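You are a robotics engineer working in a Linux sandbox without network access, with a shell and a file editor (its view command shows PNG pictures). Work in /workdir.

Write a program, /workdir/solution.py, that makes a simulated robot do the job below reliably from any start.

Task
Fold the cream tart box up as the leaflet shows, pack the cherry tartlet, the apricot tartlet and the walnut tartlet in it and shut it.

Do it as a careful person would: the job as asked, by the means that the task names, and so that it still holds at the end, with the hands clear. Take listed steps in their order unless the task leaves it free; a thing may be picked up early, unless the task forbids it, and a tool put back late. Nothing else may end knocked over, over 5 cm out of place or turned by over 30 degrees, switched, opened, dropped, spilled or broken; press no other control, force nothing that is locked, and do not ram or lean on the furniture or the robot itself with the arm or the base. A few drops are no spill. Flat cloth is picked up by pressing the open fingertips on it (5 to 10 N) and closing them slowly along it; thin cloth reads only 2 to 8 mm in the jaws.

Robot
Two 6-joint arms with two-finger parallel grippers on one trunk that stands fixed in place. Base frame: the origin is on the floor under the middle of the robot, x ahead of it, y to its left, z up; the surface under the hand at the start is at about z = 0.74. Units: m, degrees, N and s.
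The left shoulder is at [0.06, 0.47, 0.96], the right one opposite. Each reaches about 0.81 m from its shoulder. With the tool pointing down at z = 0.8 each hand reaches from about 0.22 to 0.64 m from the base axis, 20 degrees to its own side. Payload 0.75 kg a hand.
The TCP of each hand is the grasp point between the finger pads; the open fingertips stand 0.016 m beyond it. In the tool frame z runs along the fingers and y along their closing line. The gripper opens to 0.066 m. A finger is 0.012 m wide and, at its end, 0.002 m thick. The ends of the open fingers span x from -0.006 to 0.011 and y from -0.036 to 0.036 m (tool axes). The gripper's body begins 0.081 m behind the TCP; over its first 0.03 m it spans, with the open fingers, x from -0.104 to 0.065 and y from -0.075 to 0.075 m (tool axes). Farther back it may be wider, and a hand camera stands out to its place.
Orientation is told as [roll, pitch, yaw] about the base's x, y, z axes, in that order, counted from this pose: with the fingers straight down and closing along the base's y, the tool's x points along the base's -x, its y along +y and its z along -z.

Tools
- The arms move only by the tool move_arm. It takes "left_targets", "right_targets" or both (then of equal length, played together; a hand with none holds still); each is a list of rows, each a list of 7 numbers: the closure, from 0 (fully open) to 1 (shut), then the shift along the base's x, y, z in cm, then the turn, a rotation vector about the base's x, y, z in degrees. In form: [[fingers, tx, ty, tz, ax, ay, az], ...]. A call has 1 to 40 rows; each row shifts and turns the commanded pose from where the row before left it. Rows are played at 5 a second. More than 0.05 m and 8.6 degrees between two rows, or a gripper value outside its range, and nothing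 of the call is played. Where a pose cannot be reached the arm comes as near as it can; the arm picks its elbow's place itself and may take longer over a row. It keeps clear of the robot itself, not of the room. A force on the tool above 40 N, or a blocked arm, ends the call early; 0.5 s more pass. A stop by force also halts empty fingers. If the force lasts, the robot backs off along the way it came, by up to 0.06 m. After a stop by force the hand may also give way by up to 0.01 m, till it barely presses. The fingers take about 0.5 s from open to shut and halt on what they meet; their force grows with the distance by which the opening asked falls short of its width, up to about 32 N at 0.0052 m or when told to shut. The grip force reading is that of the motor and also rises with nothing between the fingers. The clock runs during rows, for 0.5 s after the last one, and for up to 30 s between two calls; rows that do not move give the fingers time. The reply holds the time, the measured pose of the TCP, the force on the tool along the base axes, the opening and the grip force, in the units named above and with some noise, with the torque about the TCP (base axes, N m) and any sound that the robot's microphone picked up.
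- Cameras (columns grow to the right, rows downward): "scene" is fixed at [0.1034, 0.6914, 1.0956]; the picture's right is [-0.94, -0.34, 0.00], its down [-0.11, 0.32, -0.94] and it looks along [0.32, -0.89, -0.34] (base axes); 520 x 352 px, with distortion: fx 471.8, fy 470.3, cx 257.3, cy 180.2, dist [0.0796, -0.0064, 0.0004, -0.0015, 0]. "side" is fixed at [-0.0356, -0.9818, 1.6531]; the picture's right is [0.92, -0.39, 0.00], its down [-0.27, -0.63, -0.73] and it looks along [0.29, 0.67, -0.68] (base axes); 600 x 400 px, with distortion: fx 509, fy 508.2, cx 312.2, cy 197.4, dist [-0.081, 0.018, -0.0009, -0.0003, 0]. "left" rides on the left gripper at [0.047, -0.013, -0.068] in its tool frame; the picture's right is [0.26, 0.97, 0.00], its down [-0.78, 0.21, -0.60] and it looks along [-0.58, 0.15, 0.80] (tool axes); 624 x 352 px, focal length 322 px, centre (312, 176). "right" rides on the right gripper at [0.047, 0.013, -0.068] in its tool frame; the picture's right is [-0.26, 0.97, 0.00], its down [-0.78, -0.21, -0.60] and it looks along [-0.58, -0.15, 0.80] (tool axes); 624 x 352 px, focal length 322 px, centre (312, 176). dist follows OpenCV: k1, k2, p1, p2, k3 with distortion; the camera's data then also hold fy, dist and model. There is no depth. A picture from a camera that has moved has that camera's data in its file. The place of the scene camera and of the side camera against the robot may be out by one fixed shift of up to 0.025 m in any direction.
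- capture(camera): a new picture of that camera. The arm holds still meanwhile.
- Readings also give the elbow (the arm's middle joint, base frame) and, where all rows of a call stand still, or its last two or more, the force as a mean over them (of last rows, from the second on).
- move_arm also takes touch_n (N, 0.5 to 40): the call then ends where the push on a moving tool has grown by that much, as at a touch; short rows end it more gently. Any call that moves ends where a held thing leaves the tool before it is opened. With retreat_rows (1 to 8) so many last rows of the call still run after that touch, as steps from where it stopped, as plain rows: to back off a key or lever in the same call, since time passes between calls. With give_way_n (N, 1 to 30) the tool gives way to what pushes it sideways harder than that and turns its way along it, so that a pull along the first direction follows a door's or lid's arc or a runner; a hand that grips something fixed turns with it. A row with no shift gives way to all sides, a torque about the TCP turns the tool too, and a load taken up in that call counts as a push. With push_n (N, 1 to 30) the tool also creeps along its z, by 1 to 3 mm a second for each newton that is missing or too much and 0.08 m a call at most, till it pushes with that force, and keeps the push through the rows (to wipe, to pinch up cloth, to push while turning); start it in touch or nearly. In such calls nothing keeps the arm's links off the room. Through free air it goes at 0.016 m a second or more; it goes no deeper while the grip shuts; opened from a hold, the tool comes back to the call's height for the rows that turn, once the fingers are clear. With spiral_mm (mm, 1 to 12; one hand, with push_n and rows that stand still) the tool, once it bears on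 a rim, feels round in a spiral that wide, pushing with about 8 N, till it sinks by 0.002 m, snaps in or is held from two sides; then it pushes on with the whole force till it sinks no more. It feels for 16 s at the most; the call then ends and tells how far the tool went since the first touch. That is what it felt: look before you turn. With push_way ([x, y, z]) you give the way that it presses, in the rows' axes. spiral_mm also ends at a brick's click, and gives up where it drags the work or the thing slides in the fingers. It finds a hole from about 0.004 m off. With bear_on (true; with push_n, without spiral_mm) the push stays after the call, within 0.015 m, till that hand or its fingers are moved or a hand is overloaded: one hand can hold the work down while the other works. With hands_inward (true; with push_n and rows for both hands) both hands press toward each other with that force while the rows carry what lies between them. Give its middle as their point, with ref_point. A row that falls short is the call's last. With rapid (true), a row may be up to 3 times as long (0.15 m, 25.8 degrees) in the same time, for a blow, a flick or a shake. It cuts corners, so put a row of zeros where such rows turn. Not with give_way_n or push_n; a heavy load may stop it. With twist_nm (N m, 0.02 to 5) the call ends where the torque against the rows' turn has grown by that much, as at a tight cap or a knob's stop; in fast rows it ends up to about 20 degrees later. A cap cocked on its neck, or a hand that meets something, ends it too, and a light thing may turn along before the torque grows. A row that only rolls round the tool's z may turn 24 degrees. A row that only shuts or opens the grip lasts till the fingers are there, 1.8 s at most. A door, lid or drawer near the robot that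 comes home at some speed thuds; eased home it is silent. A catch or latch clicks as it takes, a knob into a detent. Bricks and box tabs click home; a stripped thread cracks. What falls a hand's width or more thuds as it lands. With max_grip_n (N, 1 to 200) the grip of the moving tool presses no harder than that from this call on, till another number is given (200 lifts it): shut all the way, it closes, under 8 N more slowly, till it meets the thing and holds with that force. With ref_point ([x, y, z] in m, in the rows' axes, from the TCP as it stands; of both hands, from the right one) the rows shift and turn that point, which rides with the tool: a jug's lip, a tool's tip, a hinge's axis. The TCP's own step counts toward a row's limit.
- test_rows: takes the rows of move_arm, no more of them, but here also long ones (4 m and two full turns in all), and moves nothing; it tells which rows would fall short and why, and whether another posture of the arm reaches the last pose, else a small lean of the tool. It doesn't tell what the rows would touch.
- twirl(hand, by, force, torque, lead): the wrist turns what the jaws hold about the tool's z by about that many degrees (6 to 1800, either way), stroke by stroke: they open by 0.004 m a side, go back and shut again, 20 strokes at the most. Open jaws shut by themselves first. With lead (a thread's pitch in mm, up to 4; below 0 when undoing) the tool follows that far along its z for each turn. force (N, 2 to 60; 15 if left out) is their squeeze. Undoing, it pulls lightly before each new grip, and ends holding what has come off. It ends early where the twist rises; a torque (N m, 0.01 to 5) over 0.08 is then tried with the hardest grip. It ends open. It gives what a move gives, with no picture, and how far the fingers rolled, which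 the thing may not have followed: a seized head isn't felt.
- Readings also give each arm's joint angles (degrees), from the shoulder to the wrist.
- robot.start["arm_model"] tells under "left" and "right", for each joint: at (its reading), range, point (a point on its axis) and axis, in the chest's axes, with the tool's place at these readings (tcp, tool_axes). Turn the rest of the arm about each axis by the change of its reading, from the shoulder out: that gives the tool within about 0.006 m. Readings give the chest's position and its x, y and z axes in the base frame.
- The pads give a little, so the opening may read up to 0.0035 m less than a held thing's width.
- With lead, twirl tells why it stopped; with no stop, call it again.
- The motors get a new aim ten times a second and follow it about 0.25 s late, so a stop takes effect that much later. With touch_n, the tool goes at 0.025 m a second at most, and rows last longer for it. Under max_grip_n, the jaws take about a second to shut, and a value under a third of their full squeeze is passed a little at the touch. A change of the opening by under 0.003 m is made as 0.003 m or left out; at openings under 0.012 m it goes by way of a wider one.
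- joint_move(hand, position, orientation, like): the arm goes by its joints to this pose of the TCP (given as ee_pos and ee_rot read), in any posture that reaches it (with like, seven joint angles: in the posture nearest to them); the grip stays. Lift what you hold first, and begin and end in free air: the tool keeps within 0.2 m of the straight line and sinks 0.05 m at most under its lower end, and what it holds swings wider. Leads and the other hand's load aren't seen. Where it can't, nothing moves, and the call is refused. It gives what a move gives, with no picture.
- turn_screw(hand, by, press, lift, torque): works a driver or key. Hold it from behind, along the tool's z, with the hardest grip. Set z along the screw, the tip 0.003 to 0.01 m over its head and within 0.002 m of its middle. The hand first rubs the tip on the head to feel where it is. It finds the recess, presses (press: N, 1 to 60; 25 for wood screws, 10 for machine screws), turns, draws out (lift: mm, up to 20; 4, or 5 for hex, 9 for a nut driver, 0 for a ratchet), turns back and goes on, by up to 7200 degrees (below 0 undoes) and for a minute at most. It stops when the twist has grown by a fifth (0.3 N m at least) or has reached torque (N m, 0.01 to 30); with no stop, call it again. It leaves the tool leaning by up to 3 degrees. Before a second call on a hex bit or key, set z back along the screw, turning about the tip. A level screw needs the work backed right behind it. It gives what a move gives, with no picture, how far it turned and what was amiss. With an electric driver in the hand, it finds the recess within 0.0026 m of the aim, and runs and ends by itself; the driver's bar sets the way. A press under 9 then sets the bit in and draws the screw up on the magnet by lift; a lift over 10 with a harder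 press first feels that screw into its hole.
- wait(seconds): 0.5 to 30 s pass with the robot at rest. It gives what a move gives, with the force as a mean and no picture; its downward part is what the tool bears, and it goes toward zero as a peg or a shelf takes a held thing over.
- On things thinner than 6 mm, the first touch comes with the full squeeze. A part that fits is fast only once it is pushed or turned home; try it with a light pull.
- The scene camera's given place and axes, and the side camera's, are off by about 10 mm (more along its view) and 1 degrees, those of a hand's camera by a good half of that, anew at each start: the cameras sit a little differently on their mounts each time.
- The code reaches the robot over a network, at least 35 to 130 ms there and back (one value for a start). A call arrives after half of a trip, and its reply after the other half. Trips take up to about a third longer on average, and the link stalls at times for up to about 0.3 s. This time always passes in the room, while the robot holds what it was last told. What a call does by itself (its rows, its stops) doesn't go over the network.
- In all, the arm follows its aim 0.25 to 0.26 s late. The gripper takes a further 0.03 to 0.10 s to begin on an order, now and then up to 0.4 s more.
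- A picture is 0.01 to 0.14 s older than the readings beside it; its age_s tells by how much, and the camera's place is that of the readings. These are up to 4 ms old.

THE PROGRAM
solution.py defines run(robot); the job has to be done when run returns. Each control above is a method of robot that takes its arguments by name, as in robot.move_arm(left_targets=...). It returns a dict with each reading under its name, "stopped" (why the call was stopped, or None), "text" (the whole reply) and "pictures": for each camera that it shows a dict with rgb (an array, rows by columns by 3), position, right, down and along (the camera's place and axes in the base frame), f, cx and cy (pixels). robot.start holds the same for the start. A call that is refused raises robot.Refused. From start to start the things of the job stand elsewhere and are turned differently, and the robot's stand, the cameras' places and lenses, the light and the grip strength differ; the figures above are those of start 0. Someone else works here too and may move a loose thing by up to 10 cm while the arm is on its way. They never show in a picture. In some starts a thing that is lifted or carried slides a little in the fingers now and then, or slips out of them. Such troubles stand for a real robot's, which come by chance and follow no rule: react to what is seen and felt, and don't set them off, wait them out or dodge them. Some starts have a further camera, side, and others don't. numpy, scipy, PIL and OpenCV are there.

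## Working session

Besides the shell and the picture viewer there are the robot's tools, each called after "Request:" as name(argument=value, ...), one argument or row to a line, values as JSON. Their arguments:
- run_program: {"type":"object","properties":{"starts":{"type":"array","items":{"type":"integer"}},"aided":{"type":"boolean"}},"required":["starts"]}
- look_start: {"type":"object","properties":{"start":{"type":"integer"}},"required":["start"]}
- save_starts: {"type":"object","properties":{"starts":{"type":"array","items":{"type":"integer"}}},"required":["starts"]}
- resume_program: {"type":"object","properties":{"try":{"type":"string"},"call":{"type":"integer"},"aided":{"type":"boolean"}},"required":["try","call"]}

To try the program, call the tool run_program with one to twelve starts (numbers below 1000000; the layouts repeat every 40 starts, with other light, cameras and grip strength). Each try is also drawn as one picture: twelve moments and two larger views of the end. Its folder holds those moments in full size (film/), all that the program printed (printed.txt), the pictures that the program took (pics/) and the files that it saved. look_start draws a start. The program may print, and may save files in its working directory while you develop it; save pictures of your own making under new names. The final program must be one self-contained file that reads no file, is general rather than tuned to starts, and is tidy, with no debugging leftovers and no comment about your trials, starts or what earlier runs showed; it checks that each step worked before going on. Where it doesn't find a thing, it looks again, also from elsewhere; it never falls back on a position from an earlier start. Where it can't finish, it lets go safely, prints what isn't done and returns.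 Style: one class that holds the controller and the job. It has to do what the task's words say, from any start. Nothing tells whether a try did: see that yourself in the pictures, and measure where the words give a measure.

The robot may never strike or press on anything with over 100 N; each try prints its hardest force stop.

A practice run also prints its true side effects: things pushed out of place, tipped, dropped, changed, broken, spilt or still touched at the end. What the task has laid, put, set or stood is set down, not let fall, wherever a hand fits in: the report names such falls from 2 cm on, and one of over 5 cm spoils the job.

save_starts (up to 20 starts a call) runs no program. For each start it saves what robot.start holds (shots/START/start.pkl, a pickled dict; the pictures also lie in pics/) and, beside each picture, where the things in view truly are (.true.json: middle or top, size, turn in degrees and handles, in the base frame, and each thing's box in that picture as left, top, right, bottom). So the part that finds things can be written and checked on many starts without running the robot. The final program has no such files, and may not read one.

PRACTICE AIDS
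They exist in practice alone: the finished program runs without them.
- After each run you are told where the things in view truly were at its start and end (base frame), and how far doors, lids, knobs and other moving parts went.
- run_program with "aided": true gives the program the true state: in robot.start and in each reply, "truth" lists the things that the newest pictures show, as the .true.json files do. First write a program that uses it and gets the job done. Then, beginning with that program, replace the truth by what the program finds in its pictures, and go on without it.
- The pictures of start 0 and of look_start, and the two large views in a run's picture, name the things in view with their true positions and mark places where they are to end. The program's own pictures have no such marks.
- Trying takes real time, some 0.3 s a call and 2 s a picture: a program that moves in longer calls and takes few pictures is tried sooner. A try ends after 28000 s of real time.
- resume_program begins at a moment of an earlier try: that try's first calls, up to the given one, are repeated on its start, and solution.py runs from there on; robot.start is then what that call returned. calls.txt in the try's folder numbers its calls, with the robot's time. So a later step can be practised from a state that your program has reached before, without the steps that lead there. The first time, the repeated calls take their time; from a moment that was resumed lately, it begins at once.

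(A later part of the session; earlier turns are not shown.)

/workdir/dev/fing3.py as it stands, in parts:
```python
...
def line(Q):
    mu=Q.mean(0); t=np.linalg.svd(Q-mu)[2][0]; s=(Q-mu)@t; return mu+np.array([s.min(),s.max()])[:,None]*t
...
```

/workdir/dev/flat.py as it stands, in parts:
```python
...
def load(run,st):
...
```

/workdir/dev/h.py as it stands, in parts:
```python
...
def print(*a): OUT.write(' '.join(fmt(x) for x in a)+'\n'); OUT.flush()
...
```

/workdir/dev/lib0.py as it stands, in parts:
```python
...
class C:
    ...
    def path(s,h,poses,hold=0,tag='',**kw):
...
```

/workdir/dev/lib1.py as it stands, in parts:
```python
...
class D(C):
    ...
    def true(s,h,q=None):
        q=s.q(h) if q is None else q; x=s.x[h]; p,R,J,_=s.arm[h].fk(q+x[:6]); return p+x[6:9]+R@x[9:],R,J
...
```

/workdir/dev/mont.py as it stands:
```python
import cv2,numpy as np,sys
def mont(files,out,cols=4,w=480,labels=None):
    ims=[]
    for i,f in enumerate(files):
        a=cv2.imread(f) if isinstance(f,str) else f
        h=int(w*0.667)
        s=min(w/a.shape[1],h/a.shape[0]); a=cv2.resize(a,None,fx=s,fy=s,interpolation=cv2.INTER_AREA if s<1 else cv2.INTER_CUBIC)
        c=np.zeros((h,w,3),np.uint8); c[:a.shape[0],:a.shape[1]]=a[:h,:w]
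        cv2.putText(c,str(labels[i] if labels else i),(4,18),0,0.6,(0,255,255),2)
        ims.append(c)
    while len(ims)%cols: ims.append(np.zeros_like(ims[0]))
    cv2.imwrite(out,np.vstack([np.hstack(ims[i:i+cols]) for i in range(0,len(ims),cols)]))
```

```bash
cd /workdir && cat dev/fing.py dev/flat.py dev/geo.py; python3 - <<'E'
import json
t=json.load(open('/workdir/shots/8/pics/000_side.true.json'))
for x in (t if isinstance(t,list) else t.get('things',t)): print(x)
E
```

```text
import sys;sys.path.insert(0,'/workdir/dev')
from lib0 import *
from scipy.optimize import least_squares
F=322.3;CX,CY=312,176
def nominal(h):
    sg=1 if h=='right' else -1
    r=np.array([-0.2565*sg,0.9665,0]); a=np.array([-0.5765,-0.153*sg,0.8025]); r/=np.linalg.norm(r); a-=r*(a@r); a/=np.linalg.norm(a)
    return np.array([0.0478,0.0135*sg,-0.068]),np.array([r,np.cross(a,r),a]).T
def proj(P,c,R):
    d=(P-c)@R; return np.stack([CX+F*d[...,0]/d[...,2],CY+F*d[...,1]/d[...,2]],-1)
def back(px,c,R,y):
    d=R@np.array([(px[0]-CX)/F,(px[1]-CY)/F,1]); return c+d*(y-c[1])/d[1]
def segs(m,gap=0.066):
    # m: xa,za,xb,zb, far slope x,y, near offset y, near slope x,y
    xa,za,xb,zb,fx,fy,ny,nx,nyy=m; out=[]
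    for sg in(-1,1):
        y=sg*gap/2
        A=np.array([xa,y,za]);B=np.array([xb,y,zb]);A2=A+[0,sg*ny,0]
        out+=[(A,B,sg),(B,B+0.035*np.array([fx,sg*fy,-1]),sg),(A2+0.03*np.array([nx,sg*nyy,-1]),A2,sg)]
    return out
def samples(m,gap=0.066):
    P=[];T=[];S=[]
    for k,(a,b,sg) in enumerate(segs(m,gap)):
        n=8 if k%3==0 else 16
        for t in np.linspace(0.15,0.85,n) if k%3==0 else np.linspace(0.05,0.95,n): P.append(a+t*(b-a));T.append((b-a)/np.linalg.norm(b-a));S.append(sg)
    return np.array(P),np.array(T),np.array(S)
def geom(m,c,R):
    P,T,S=samples(m); p=proj(P,c,R); t=proj(P+1e-4*T,c,R)-p; t/=np.linalg.norm(t,axis=1)[:,None]
    return p,np.stack([t[:,1],-t[:,0]],1)*-S[:,None]
def samp(img,p): return cv2.remap(img,p[...,0].astype(np.float32),p[...,1].astype(np.float32),cv2.INTER_LINEAR,borderMode=cv2.BORDER_REPLICATE)
def search(img,p,n,rng):
    o=np.arange(-rng-1.5,rng+1.6,0.5); v=samp(img,p[:,None]+o[None,:,None]*n[:,None])
    d=v[:,4:]-v[:,:-4]; o=o[2:-2]; k=np.argmax(d[:,1:-1],1)+1; i=np.arange(len(p))
    a,b,c=d[i,k-1],d[i,k],d[i,k+1]
    return o[k]+0.5*np.clip(0.5*(a-c)/np.minimum(a-2*b+c,-1e-6),-1,1),b
if __name__=='__main__':
    c,R=nominal('right')
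    for px,y in(((198.5,151),-.033),((212.5,176.5),-.033),((426.5,94),.033),((427.5,126.5),.033),((185,330),-.033),((545,330),.033)): print(1000*back(px,c,R,y))
    m=np.array([0.0035,0.016,-0.006,0.016,-0.3,0,0.001,0.3,0.3])
    data=[]
    for h in HANDS:
        for s in range(40):
            d=pickle.load(open(f'shots/{s}/start.pkl','rb')); g=np.sqrt(d['pictures'][h]['rgb'].astype(np.float32).mean(2)); data.append([h,s,g,np.zeros(6)])
    def cam(h,x): c,R=nominal(h); return c+x[:3],Rot.from_rotvec(x[3:]).as_matrix()@R
    # first model from one picture
    L={0:[(198.5,151),(212.5,176.5)],1:[(212.5,176.5),(185,330)],2:[(198.5,151),(20,257)],3:[(426.5,94),(427.5,126.5)],4:[(427.5,126.5),(545,330)],5:[(430,92.5),(620,112)]}
    def r0(x):
        m=np.r_[x[0],0.016,x[1],0.016,x[2],0,x[3:6]]; c,R=cam('right',np.r_[x[6:9],0,0,0]); r=[]
        for k,(a,b,sg) in enumerate(segs(m)):
            pa,pb=proj(a,c,R),proj(b,c,R); t=(pb-pa)/np.linalg.norm(pb-pa)
            r+=[(np.array(q)-pa)@[t[1],-t[0]] for q in L[k]]
        return np.r_[r,x[6:9]*100]
    x=least_squares(r0,[0.005,-0.006,-0.3,0.001,0.3,0.3,0,0,0],x_scale=[1e-3,1e-3,.1,1e-3,.1,.1,1e-3,1e-3,1e-3]); print(x.x,x.fun.round(1)); x=x.x
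    m=np.r_[x[0],0.016,x[1],0.016,x[2],0,x[3:6]]
    for D in data:
        h,s,g,_=D; gb=cv2.GaussianBlur(g,(0,0),1.5); best=(-1e9,)
        c0,R=nominal(h); P,_,_=samples(m); p,n=geom(m,c0,R)
        G=np.stack(np.meshgrid(*[np.arange(-8,8.1,1)*1e-3]*3),-1).reshape(-1,3)
        pp=proj(P[None]-G[:,None],c0,R); sc=np.clip(samp(gb,pp+3*n)-samp(gb,pp-3*n),-1,2.5).mean(1)
        D[3]=np.r_[G[np.argmax(sc)],0,0,0]; D.append(sc.max())
    W=np.array([1/3e-3]*3+[1/0.008]*3)*0.7
    for it,rng in enumerate((6,3,2,2)):
        obs=[]
        for D in data:
            p,n=geom(m,*cam(D[0],D[3])); o,st=search(D[2],p,n,rng); w=np.clip((st-0.7)/1.5,0,1); q=p+o[:,None]*n
            f=lambda x,m=m,q=q,w=w,h=D[0]:(lambda pn:((q-pn[0])*pn[1]).sum(1)*w)(geom(m,*cam(h,x)))
            r=least_squares(lambda x:np.r_[f(x),x*W],D[3],x_scale=1e-3,loss='soft_l1',f_scale=0.5,max_nfev=8); D[3]=r.x
            J=np.array([(f(r.x+1e-6*e)-f(r.x))/1e-6 for e in np.eye(6)]).T
            Jm=np.array([(f(r.x,m+1e-6*e)-f(r.x))/1e-6 for e in np.eye(9)]).T
            obs.append((f(r.x),J,Jm,r.x))
        H=np.zeros((9,9));b=np.zeros(9)
        for r,J,Jm,x in obs:
            w=1/(1+(r/0.5)**2); A=J.T@(J*w[:,None])+np.diag(W**2); Bm=J.T@(Jm*w[:,None]); gx=J.T@(w*r)+W**2*x
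            H+=Jm.T@(Jm*w[:,None])-Bm.T@np.linalg.solve(A,Bm); b+=Jm.T@(w*r)-Bm.T@np.linalg.solve(A,gx)
        H+=np.diag([1e4,1e5,1e4,1e5,1,1,1e4,1,1]); m=m-np.linalg.solve(H,b); print(m, np.median([np.median(np.abs(o[0])) for o in obs]))
    for h in HANDS:
        X=np.array([D[3] for D in data if D[0]==h]); X=X*[1e3,1e3,1e3,57.3,57.3,57.3]; print(h,X.mean(0),X.std(0),np.abs(X).max(0))
    print(np.round([D[4] for D in data],1))
    ims=[]
    for D in [data[k] for k in (2,5,8,42,45,48)]:
        im=cv2.imread(f'shots/{D[1]}/pics/000_{D[0]}.png'); im=cv2.resize((255*(im/255.)**0.6).astype(np.uint8),None,fx=3,fy=3)
        p,n=geom(m,*cam(D[0],D[3]))
        for a in p: cv2.circle(im,tuple(int(v) for v in (a+0.5)*3),2,(0,0,255),-1)
        ims.append(im[180:660,450:1410])
    cv2.imwrite('v/a.png',np.vstack([np.hstack([ims[i],ims[i+3]]) for i in range(3)]))
from fing import *
import json,glob
from geo import loadcam
FM=np.array([0.0091,0.016,-0.0004,0.0161,-0.363,0.1005,0.003,0.2057,0.4218])
def fcam(h,x): c,R=nominal(h); return c+x[:3],Rot.from_rotvec(x[3:]).as_matrix()@R
def fit_fingers(rgb,h):
    g=np.sqrt(rgb.astype(np.float32).mean(2)); gb=cv2.GaussianBlur(g,(0,0),1.2); c0,R=nominal(h); P,_,_=samples(FM); p,n=geom(FM,c0,R)
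    x=np.zeros(3)
    for rng,st,k in((15,1.5,4),(2,0.5,2)):
        G=x+np.stack(np.meshgrid(*[np.arange(-rng,rng+.01,st)*1e-3]*3),-1).reshape(-1,3)
        pp=proj(P[None]-G[:,None],c0,R); sc=np.clip(samp(gb,pp+k*n)-samp(gb,pp-k*n),-1,2.5).mean(1); x=G[np.argmax(sc)]
    x=np.r_[x,0,0,0]; W=np.array([1/5e-3]*3+[1/0.007]*3)*0.7
    for rng in(4,2,1.5):
        p,n=geom(FM,*fcam(h,x)); o,st=search(g,p,n,rng); w=np.clip((st-0.7)/1.5,0,1); q=p+o[:,None]*n
        f=lambda x:(lambda pn:((q-pn[0])*pn[1]).sum(1)*w)(geom(FM,*fcam(h,x)))
        x=least_squares(lambda x:np.r_[f(x),x*W],x,x_scale=1e-3,loss='soft_l1',f_scale=0.3,max_nfev=10).x
    return x,np.median(np.abs(f(x)))
HALF=[(0,194.9),(37,194.9),(38,197.9),(71,197.9),(72,194.9),(92.2,194.9),(94.2,141.6),(97.7,141.6),(97.7,91.6),(99.8,91.6),(99.8,147),(136,147),(146,128.5),(146,88.4),(147.9,88.4),(147.9,-89),(146,-89),(146,-126.5),(135.5,-145.9),(100,-145.9),(100,-90),(97.5,-90),(97.5,-142.8),(93.2,-142.8),(93.2,-148),(101,-149.7),(111.5,-157.5),(122.6,-170.6),(135,-193),(135,-291.5),(93.5,-307.8),(93.5,-314.7),(88,-314.7),(77,-356.7),(0,-356.7)]
SLOT=[(35.5,82.7),(35.5,86.6),(71,86.6),(71,82.7),(35.5,82.7)]
def outline(H=HALF,S=SLOT,step=5):
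    P=[];N=[];I=[]
    for j,poly in enumerate((H,S)):
        poly=np.array(poly,float)
        for i,(a,b) in enumerate(zip(poly[:-1],poly[1:])):
            L=np.linalg.norm(b-a)
            if L<6: continue
            t=(b-a)/L; n=np.array([-t[1],t[0]])*(1 if j==0 else -1); k=int(np.ceil((L-3)/step))
            for s in (np.arange(k)+0.5)/k*(L-3)+1.5:
                for sg in(1,-1): P.append([*((a+s*t)*[sg,1]),3]); N.append([*(n*[sg,1]),0]); I.append(j*100+i)
    return np.array(P)/1e3,np.array(N),np.array(I)
def fmask(h,x,gap):
    c,R=fcam(h,x); M=np.zeros((352,624),np.uint8)
    for sg in(-1,1):
        pts=[]
        for dz in(0,0.062):
            for X in(-0.0004-0.40*dz,0.0091+0.25*dz):
                for Y in(0.08*dz,0.003+0.45*dz): pts.append([X,sg*(gap/2+Y),0.016-dz])
        cv2.fillConvexPoly(M,cv2.convexHull(proj(np.array(pts),c,R).astype(np.int32)),1)
    return cv2.dilate(M,np.ones((7,7),np.uint8))
def fit_pose(rgb,c,R,M,P,N,rngs=(25,18,12,7,4,2,2)):
    # camera pose (box frame)
    g=np.log(rgb[...,2].astype(np.float32)+0.3*rgb[...,1]+10); g=cv2.GaussianBlur(g,(0,0),0.6); x=np.zeros(6)
    def cam(x): D=Rot.from_rotvec(x[3:]).as_matrix(); piv=c+R[:,2]*0.09; return piv+x[:3]+D@(c-piv),D@R
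    W=np.array([1/6e-3]*3+[1/0.05]*3)
    for rng in rngs:
        cc,RR=cam(x); p=proj(P,cc,RR); T=np.cross(N,[0,0,1]); t=proj(P+1e-4*T,cc,RR)-p; t/=np.linalg.norm(t,axis=1)[:,None]; n=np.stack([t[:,1],-t[:,0]],1)
        n*=np.sign(((proj(P+1e-4*N,cc,RR)-p)*n).sum(1))[:,None]
        ok=((P-cc)@RR[:,2]>0.03)&(p[:,0]>4)&(p[:,0]<620)&(p[:,1]>4)&(p[:,1]<348)
        o,st=search(g,p,-n,rng); q=p-o[:,None]*n
        ok&=(q[:,0]>2)&(q[:,0]<622)&(q[:,1]>2)&(q[:,1]<350)&(samp(M.astype(np.float32),q[:,None])[:,0]<0.1)&(samp(M.astype(np.float32),p[:,None])[:,0]<0.1)&(st>0.12)
        f=lambda x:((q-proj(P,*cam(x)))*n).sum(1)[ok]
        r=least_squares(lambda x:np.r_[f(x),x*W],x,x_scale=1e-3,loss='cauchy',f_scale=max(0.4,rng/6),max_nfev=12); x=r.x
    cc,RR=cam(x); d=np.c_[(q-[CX,CY])/F,np.ones(len(q))]@RR.T; Q=cc+d*((0.003-cc[2])/d[:,2])[:,None]
    J=r.jac; cov=np.linalg.inv(J.T@J)*0.25
    return cc,RR,np.median(np.abs(f(x))),ok,Q,(J[:-6].T@J[:-6]/0.25)
def load(run,st):
    log=pickle.load(open(run+'/log.pkl','rb')); ps=json.load(open('dev/poses.json'))[str(st%40)]
    o=np.array([*ps['c'],0.74]); B=rot([0,0,1],ps['yaw']); out=[]
    fs={h:sorted(glob.glob(run+f'/pics/*_{h}.png'))[1:] for h in HANDS}; last=None
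    for e in log[1:]:
        if e['name']=='capture' and e['kw']['camera'] in HANDS:
            h=e['kw']['camera']; out.append(dict(h=h,f=fs[h].pop(0),L=last['L'],prev=prev,e=last))
        elif e['name']=='move_arm': prev=last; last=e
    return log[0]['L'],o,B,out

def coarse(rgb,c,R,M,P,N):
    g=np.log(rgb[...,2].astype(np.float32)+0.3*rgb[...,1]+10); g=cv2.GaussianBlur(g,(0,0),2); Mf=cv2.dilate(M,np.ones((9,9),np.uint8)).astype(np.float32)
    piv=c+R[:,2]*0.09; best=(-1e9,)
    a=np.radians(np.arange(-8,8.1,1.33)); G=Rot.from_rotvec(np.stack(np.meshgrid(a,a,a),-1).reshape(-1,3)).as_matrix()
    P=P[::2];N=N[::2]
    cs=piv+G@(c-piv); Rs=G@R
    def pr(P):
        d=np.einsum('kni,kij->knj',P[None]-cs[:,None],Rs); return np.stack([CX+F*d[...,0]/np.abs(d[...,2]),CY+F*d[...,1]/np.abs(d[...,2])],-1)
    p=pr(P); n=pr(P+1e-3*N)-p; n/=np.linalg.norm(n,axis=-1,keepdims=True)
    ok=(p[...,0]>0)&(p[...,0]<624)&(p[...,1]>0)&(p[...,1]<352)&(samp(Mf,p)<0.1)
    sc=(np.clip(samp(g,p-5*n)-samp(g,p+5*n),-0.4,0.4)*ok).sum(1); k=np.argmax(sc)
    return cs[k],Rs[k]
import numpy as np, cv2, json
def loadcam(f):
    c=json.load(open(f[:-4]+'.json')); c['rgb']=cv2.imread(f)[:,:,::-1].copy(); return c
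def project(c,P):
    P=np.asarray(P,float); d=P-np.array(c['position'])
    z=d@np.array(c['along']); x=d@np.array(c['right'])/z; y=d@np.array(c['down'])/z
    if 'dist' in c:
        k1,k2,p1,p2,k3=c['dist']; r2=x*x+y*y; k=1+k1*r2+k2*r2*r2+k3*r2**3
        x,y=x*k+2*p1*x*y+p2*(r2+2*x*x),y*k+p1*(r2+2*y*y)+2*p2*x*y
    return np.stack([c['cx']+c['f']*x,c['cy']+c.get('fy',c['f'])*y],-1)
def rect(c,o,yaw,ur,vr,res=0.001,z=0.743):
    u=np.arange(ur[0],ur[1],res); v=np.arange(vr[0],vr[1],res)
    V,U=np.meshgrid(v[::-1],u[::-1]); a=np.radians(yaw)
    P=np.stack([o[0]+U*np.cos(a)-V*np.sin(a),o[1]+U*np.sin(a)+V*np.cos(a),np.full_like(U,z)],-1)
    m=project(c,P).astype(np.float32)
    return cv2.remap(c['rgb'],m[...,0],m[...,1],cv2.INTER_CUBIC)
{'name': 'cream tart box', 'centre': [0.391, -0.061, 0.741], 'size': [0.195, 0.183, 0.003], 'yaw': 169.0, 'tilt': 0, 'foot_top_z': [0.74, 0.743], 'box': [269, 198, 408, 290]}
{'name': 'cherry tartlet', 'centre': [0.416, 0.274, 0.754], 'size': [0.05, 0.05, 0.019], 'yaw': -110.0, 'tilt': 0, 'foot_top_z': [0.745, 0.764], 'box': [141, 296, 175, 326]}
{'name': 'cream tart box inside', 'top': [0.391, -0.063, 0.743], 'size': [0.168, 0.146], 'yaw': 169.0}
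{'name': 'apricot tartlet', 'centre': [0.492, 0.242, 0.754], 'size': [0.05, 0.05, 0.019], 'yaw': -70.0, 'tilt': 0, 'foot_top_z': [0.745, 0.764], 'box': [141, 262, 172, 289]}
{'name': 'walnut tartlet', 'centre': [0.567, 0.21, 0.754], 'size': [0.05, 0.05, 0.019], 'yaw': -30.0, 'tilt': 0, 'foot_top_z': [0.745, 0.764], 'box': [141, 234, 170, 257]}
{'name': 'cream tart box right side', 'centre': [0.271, -0.039, 0.741], 'moves': 'turns', 'axis': [0.18, 0.98, 0.0], 'pivot': [0.295, -0.043, 0.741], 'now': 0.0, 'shut_open': [90.0, 0.0], 'box': [318, 254, 420, 309]}
{'name': 'cream tart box back wall', 'centre': [0.37, -0.176, 0.741], 'moves': 'turns', 'axis': [-0.98, 0.18, 0.0], 'pivot': [0.375, -0.151, 0.741], 'now': -0.0, 'shut_open': [90.0, 0.0], 'box': [351, 191, 431, 254]}
{'name': 'black baking tray', 'centre': [0.492, 0.242, 0.746], 'size': [0.11, 0.26, 0.012], 'yaw': -110.0, 'tilt': 0, 'foot_top_z': [0.74, 0.752], 'box': [122, 227, 202, 347]}
{'name': 'cream tart box right back ear', 'centre': [0.25, -0.153, 0.741], 'handles': [[0.25, -0.175, 0.741]], 'moves': 'turns', 'axis': [-0.98, 0.18, 0.0], 'pivot': [0.254, -0.125, 0.741], 'now': 0.0, 'shut_open': [90.0, 0.0], 'box': [408, 245, 442, 268]}
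{'name': 'cream tart box inner wall', 'centre': [0.423, 0.109, 0.741], 'handles': [[0.426, 0.126, 0.741]], 'moves': 'turns', 'axis': [0.98, -0.18, 0.0], 'pivot': [0.418, 0.085, 0.741], 'now': 0.0, 'shut_open': [90.0, 0.0], 'box': [216, 234, 284, 309]}
{'name': 'cream tart box front wall', 'centre': [0.413, 0.054, 0.741], 'moves': 'turns', 'axis': [0.98, -0.18, 0.0], 'pivot': [0.408, 0.029, 0.741], 'now': -0.0, 'shut_open': [90.0, 0.0], 'box': [243, 224, 317, 301]}
{'name': 'cream tart box right front ear', 'centre': [0.292, 0.077, 0.741], 'handles': [[0.301, 0.098, 0.741]], 'moves': 'turns', 'axis': [0.98, -0.18, 0.0], 'pivot': [0.286, 0.048, 0.741], 'now': -0.0, 'shut_open': [90.0, 0.0], 'box': [286, 290, 332, 317]}
{'name': 'cream tart box left side', 'centre': [0.512, -0.083, 0.741], 'moves': 'turns', 'axis': [-0.18, -0.98, 0.0], 'pivot': [0.487, -0.079, 0.741], 'now': 0.0, 'shut_open': [90.0, 0.0], 'box': [259, 187, 349, 224]}
{'name': 'cream tart box wall top', 'centre': [0.418, 0.082, 0.741], 'moves': 'turns', 'axis': [0.98, -0.18, 0.0], 'pivot': [0.417, 0.078, 0.741], 'now': -0.0, 'shut_open': [90.0, 0.0], 'box': [241, 233, 288, 300]}
{'name': 'cream tart box left back ear', 'centre': [0.491, -0.198, 0.741], 'handles': [[0.477, -0.217, 0.741]], 'moves': 'turns', 'axis': [-0.98, 0.18, 0.0], 'pivot': [0.496, -0.17, 0.741], 'now': 0.0, 'shut_open': [90.0, 0.0], 'box': [338, 183, 372, 198]}
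{'name': 'cream tart box lid', 'centre': [0.35, -0.285, 0.741], 'moves': 'turns', 'axis': [-0.98, 0.18, 0.0], 'pivot': [0.366, -0.2, 0.741], 'now': 0.0, 'shut_open': [90.0, 0.0], 'box': [372, 171, 499, 244]}
```

View /workdir/start0/pics/000_side.png

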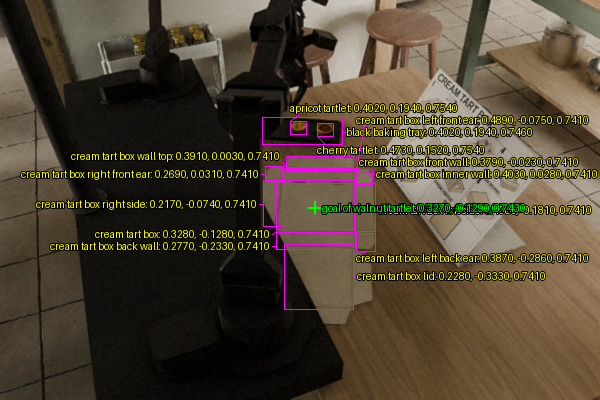

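```bash
cd /workdir && ls v runs pics | head -80; cat dev/poses.json | head -c 1500
```

```text
pics:

runs:
003_start8
004_start19
004_start6
004_start8
005_start8
006_start8
007_start8
008_start8
009_start8
010_start8
011_start8
012_start8
013_start8
014_start27
014_start6
014_start8
015_start8
016_start8
017_start8
018_start8
019_start8

v:
a.png
b.png
{"0": {"c": [0.328, -0.128], "yaw": -25.769327624338715, "tarts": [[0.473, 0.152, 0.754], [0.402, 0.194, 0.754], [0.332, 0.237, 0.754]]}, "1": {"c": [0.404, -0.075], "yaw": -2.9711632619506, "tarts": [[0.431, 0.214, 0.754], [0.457, 0.292, 0.754], [0.483, 0.37, 0.754]]}, "2": {"c": [0.457, -0.129], "yaw": -28.15374102574764, "tarts": [[0.397, 0.121, 0.754], [0.386, 0.202, 0.754], [0.376, 0.284, 0.754]]}, "3": {"c": [0.431, -0.095], "yaw": 15.16889487121335, "tarts": [[0.485, 0.196, 0.754], [0.566, 0.209, 0.754], [0.647, 0.221, 0.754]]}, "4": {"c": [0.335, -0.226], "yaw": 1.9749340108819782, "tarts": [[0.405, 0.057, 0.754], [0.449, 0.126, 0.754], [0.493, 0.196, 0.754]]}, "5": {"c": [0.371, -0.01], "yaw": 2.377697660337367, "tarts": [[0.294, 0.403, 0.754], [0.333, 0.331, 0.754], [0.372, 0.259, 0.754]]}, "6": {"c": [0.347, -0.028], "yaw": -2.3695080642552795, "tarts": [[0.421, 0.378, 0.754], [0.351, 0.335, 0.754], [0.282, 0.291, 0.754]]}, "7": {"c": [0.366, -0.06], "yaw": 8.130102354155975, "tarts": [[0.563, 0.316, 0.754], [0.484, 0.294, 0.754], [0.404, 0.273, 0.754]]}, "8": {"c": [0.391, -0.061], "yaw": -10.534664777654628, "tarts": [[0.416, 0.274, 0.754], [0.492, 0.242, 0.754], [0.567, 0.21, 0.754]]}, "9": {"c": [0.328, -0.179], "yaw": 6.143600060055409, "tarts": [[0.481, 0.263, 0.754], [0.447, 0.188, 0.754], [0.412, 0.114, 0.754]]}, "10": {"c": [0.294, -0.063], "yaw": 13.557192929535647, "tarts": [[0.354, 0.398, 0.754],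 [0.362, 0.316, 0.754], [0.371, 0.235, 0.754]]}, "11": {"c
```

```bash
cd /workdir && cat > dev/leaf.py <<'E'
import sys; sys.path.insert(0,'dev')
from geo import *
import glob
# find the best view of the leaflet
from mont import mont
ims=[cv2.imread(f'shots/{s}/pics/000_{c}.png') for s,c in((8,'side'),(8,'scene'),(3,'side'),(3,'scene'),(14,'side'),(27,'side'))]
mont([(255*(i/255.)**0.75).astype(np.uint8) for i in ims],'v/a.png',3,600,['']*6)
E
python3 dev/leaf.py; ls runs/019_start8 runs/019_start8/pics runs/019_start8/film
```

```text
runs/019_start8:
calls.txt
film
film.png
log.pkl
out.txt
pics
printed.txt
solution.py
state77.pkl

runs/019_start8/film:
00_32s.png
01_39s.png
02_45s.png
03_56s.png
04_61s.png
05_87s.png
06_93s.png
07_116s.png
08_123s.png
09_168s.png
10_198s.png
11_198s.png

runs/019_start8/pics:
074_side.json
074_side.png
087_side.json
087_side.png
091_side.json
091_side.png
099_side.json
099_side.png
```

View /workdir/v/a.png

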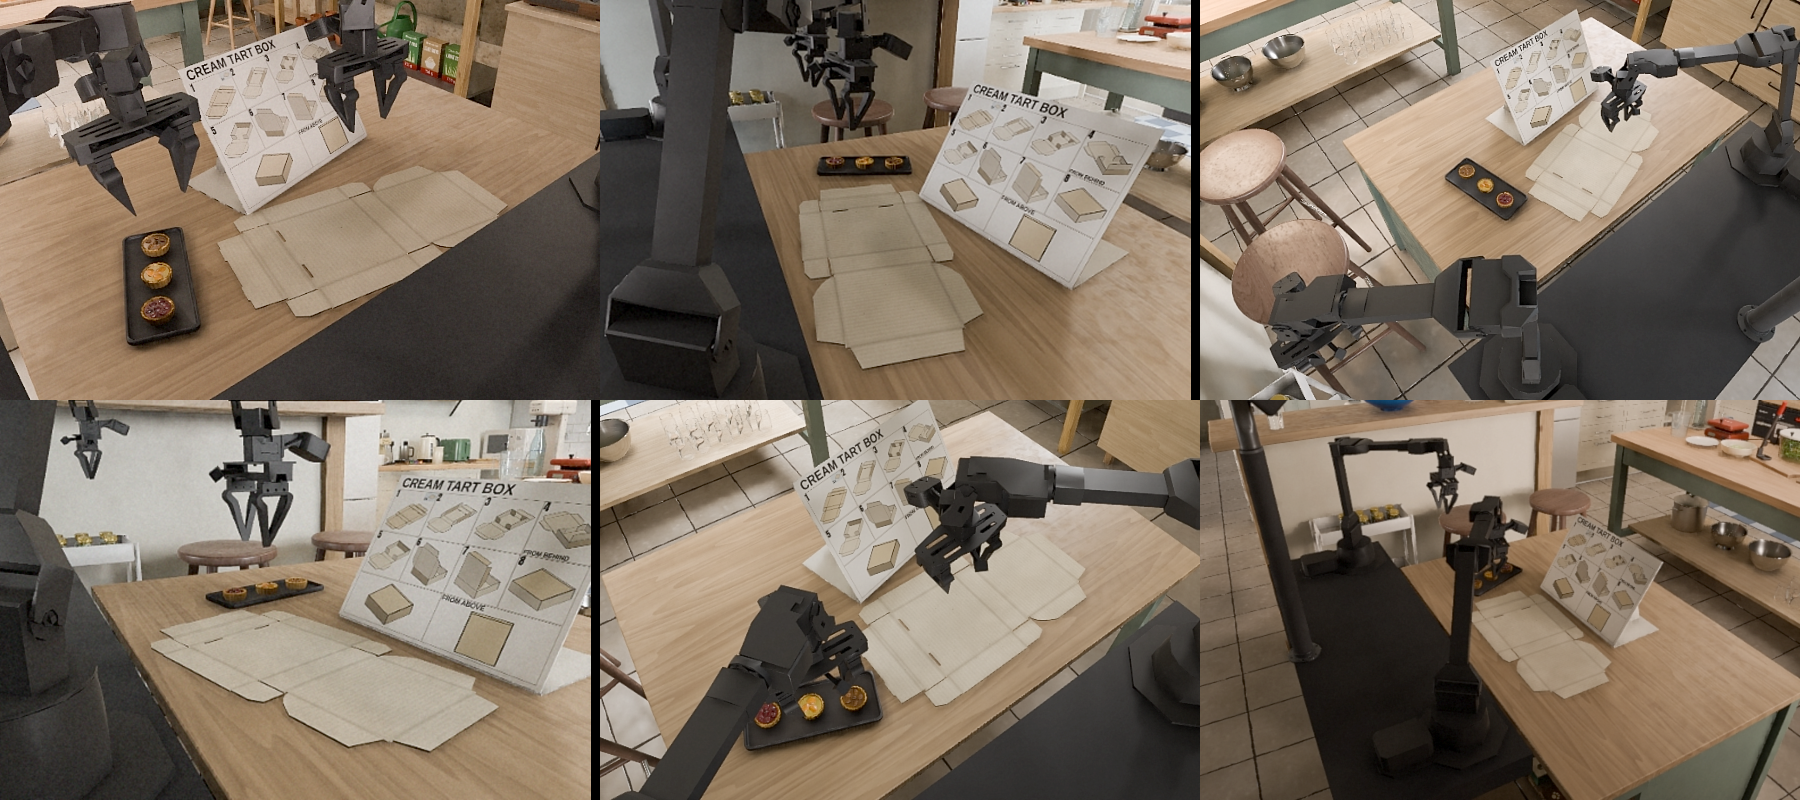

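```bash
cd /workdir && cat > dev/lay.py <<'E'
import json,glob,numpy as np,cv2,sys
sys.path.insert(0,'dev')
HALF=[(0,194.9),(37,194.9),(38,197.9),(71,197.9),(72,194.9),(92.2,194.9),(94.2,141.6),(97.7,141.6),(97.7,91.6),(99.8,91.6),(99.8,147),(136,147),(146,128.5),(146,88.4),(147.9,88.4),(147.9,-89),(146,-89),(146,-126.5),(135.5,-145.9),(100,-145.9),(100,-90),(97.5,-90),(97.5,-142.8),(93.2,-142.8),(93.2,-148),(101,-149.7),(111.5,-157.5),(122.6,-170.6),(135,-193),(135,-291.5),(93.5,-307.8),(93.5,-314.7),(88,-314.7),(77,-356.7),(0,-356.7)]
ps=json.load(open('dev/poses.json')); L={}
names=set()
for s in range(40):
    T={}
    for f in glob.glob(f'shots/{s}/pics/*.true.json'):
        for t in json.load(open(f)): T[t['name']]=t
    names|=set(T); L[s]=T
print([n for n in names if 'tart box' not in n])
def R(a): a=np.radians(a); return np.array([[np.cos(a),-np.sin(a)],[np.sin(a),np.cos(a)]])
ims=[]
for s in range(40):
    im=np.full((260,400,3),255,np.uint8); f=lambda p:np.round(np.c_[200-np.atleast_2d(p)[:,1]*310,255-np.atleast_2d(p)[:,0]*310]).astype(np.int32)
    p=ps[str(s)]; H=np.array(HALF)/1e3; H=np.r_[H,(H*[-1,1])[::-1]]
    cv2.fillPoly(im,[f(H@R(p['yaw']).T+p['c'])],(150,200,220)); cv2.polylines(im,[f(np.array([[-.0975,-.0916],[.0975,-.0916],[.0975,.0916],[-.0975,.0916]])@R(p['yaw']).T+p['c'])],True,(0,0,0))
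    for n,t in L[s].items():
        if 'tart box' in n: continue
        if 'tartlet' in n: cv2.circle(im,tuple(f(t['centre'][:2])[0].tolist()),8,(0,0,200),1)
        elif 'size' in t: cv2.polylines(im,[f(np.array([[-1,-1],[1,-1],[1,1],[-1,1]])*np.array(t['size'][:2])/2@R(t['yaw']).T+t.get('centre',t.get('top'))[:2])],True,(200,0,0))
    for sg in(1,-1): cv2.circle(im,tuple(f([0.06,sg*0.47])[0].tolist()),int(0.6*310),(0,160,0),1)
    cv2.line(im,(0,int(255-.17*310)),(400,int(255-.17*310)),(99,99,99)); cv2.putText(im,str(s),(5,20),0,0.7,(0,0,0),2); ims.append(im)
    if s<3: print([(n,t) for n,t in L[s].items() if 'tart' not in n])
cv2.imwrite('v/a.png',np.vstack([np.hstack(ims[i:i+5]) for i in range(0,40,5)]))
E
python3 dev/lay.py
```

```text
Traceback (most recent call last):
  File "/workdir/dev/lay.py", line 9, in <module>
    for t in json.load(open(f)): T[t['name']]=t
                                   ~^^^^^^^^
TypeError: string indices must be integers, not 'str'
```

View /workdir/v/a.png

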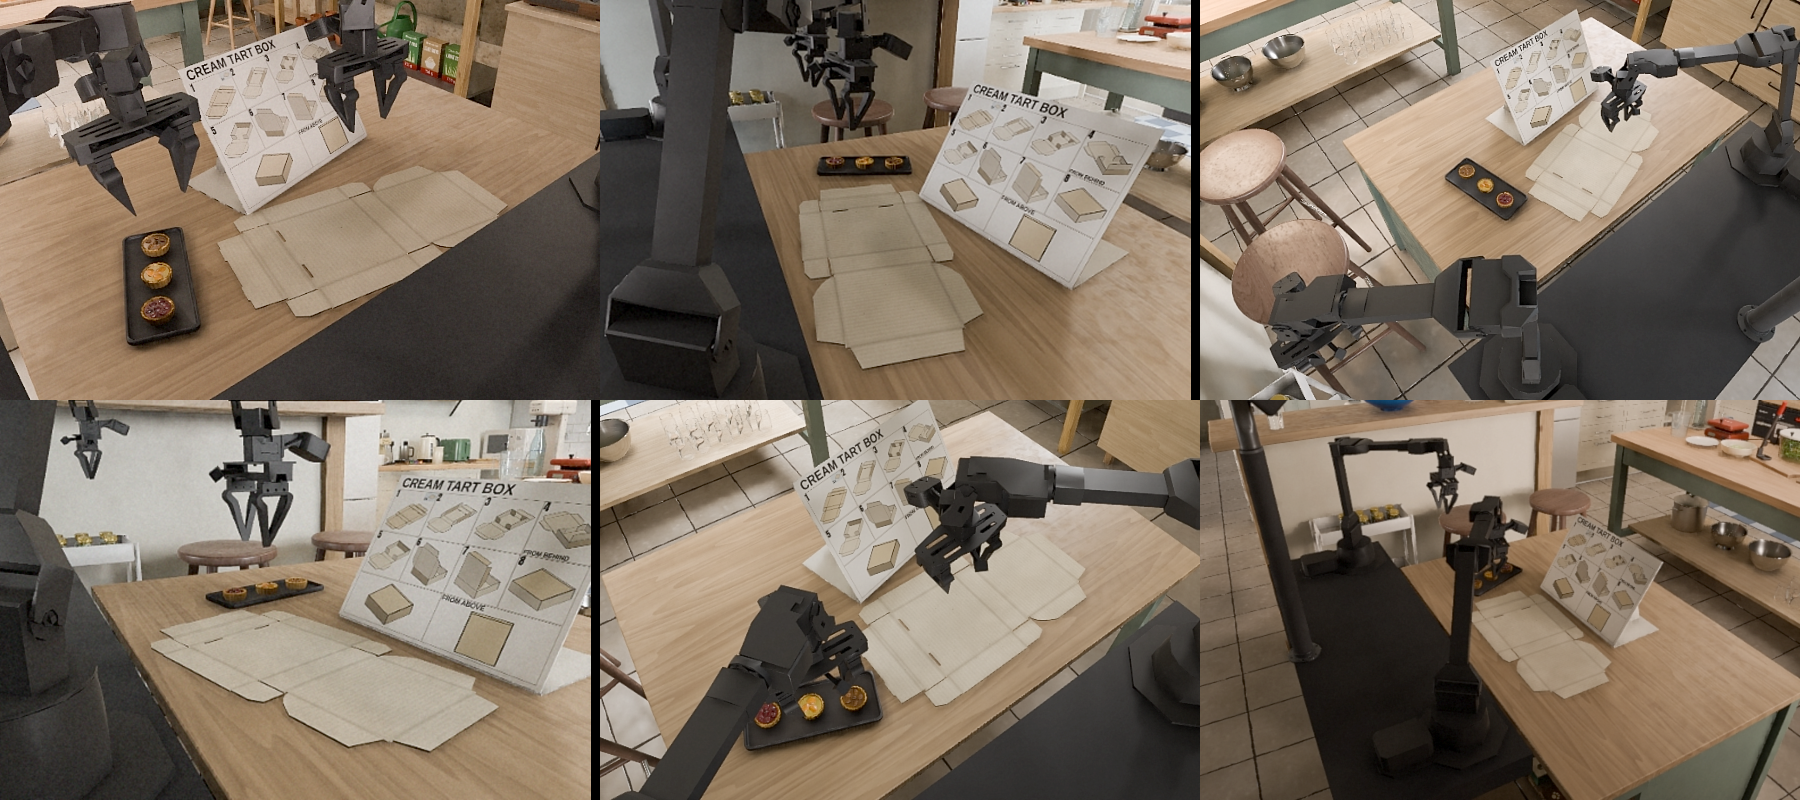

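```bash
cd /workdir && python3 -c "
import json;t=json.load(open('shots/8/pics/000_side.true.json'));print({k:(v if k!='things' else len(v)) for k,v in t.items()})"; sed -i "s/for t in json.load(open(f)):/for t in json.load(open(f))['things']:/" dev/lay.py; python3 dev/lay.py
```

```text
{'time_s': 0.0, 'things': 16}
['walnut tartlet', 'black baking tray', 'lid', 'apricot tartlet', 'cherry tartlet']
[('black baking tray', {'name': 'black baking tray', 'centre': [0.402, 0.194, 0.746], 'size': [0.11, 0.26, 0.012], 'yaw': 62.0, 'tilt': 0, 'foot_top_z': [0.74, 0.752], 'box': [151, 0, 350, 132]})]
[('black baking tray', {'name': 'black baking tray', 'centre': [0.457, 0.292, 0.746], 'size': [0.11, 0.26, 0.012], 'yaw': -16.0, 'tilt': 0, 'foot_top_z': [0.74, 0.752], 'box': [192, 23, 422, 189]})]
[('black baking tray', {'name': 'black baking tray', 'centre': [0.386, 0.202, 0.746], 'size': [0.11, 0.26, 0.012], 'yaw': 10.0, 'tilt': 0, 'foot_top_z': [0.74, 0.752], 'box': [163, 0, 475, 124]})]
```

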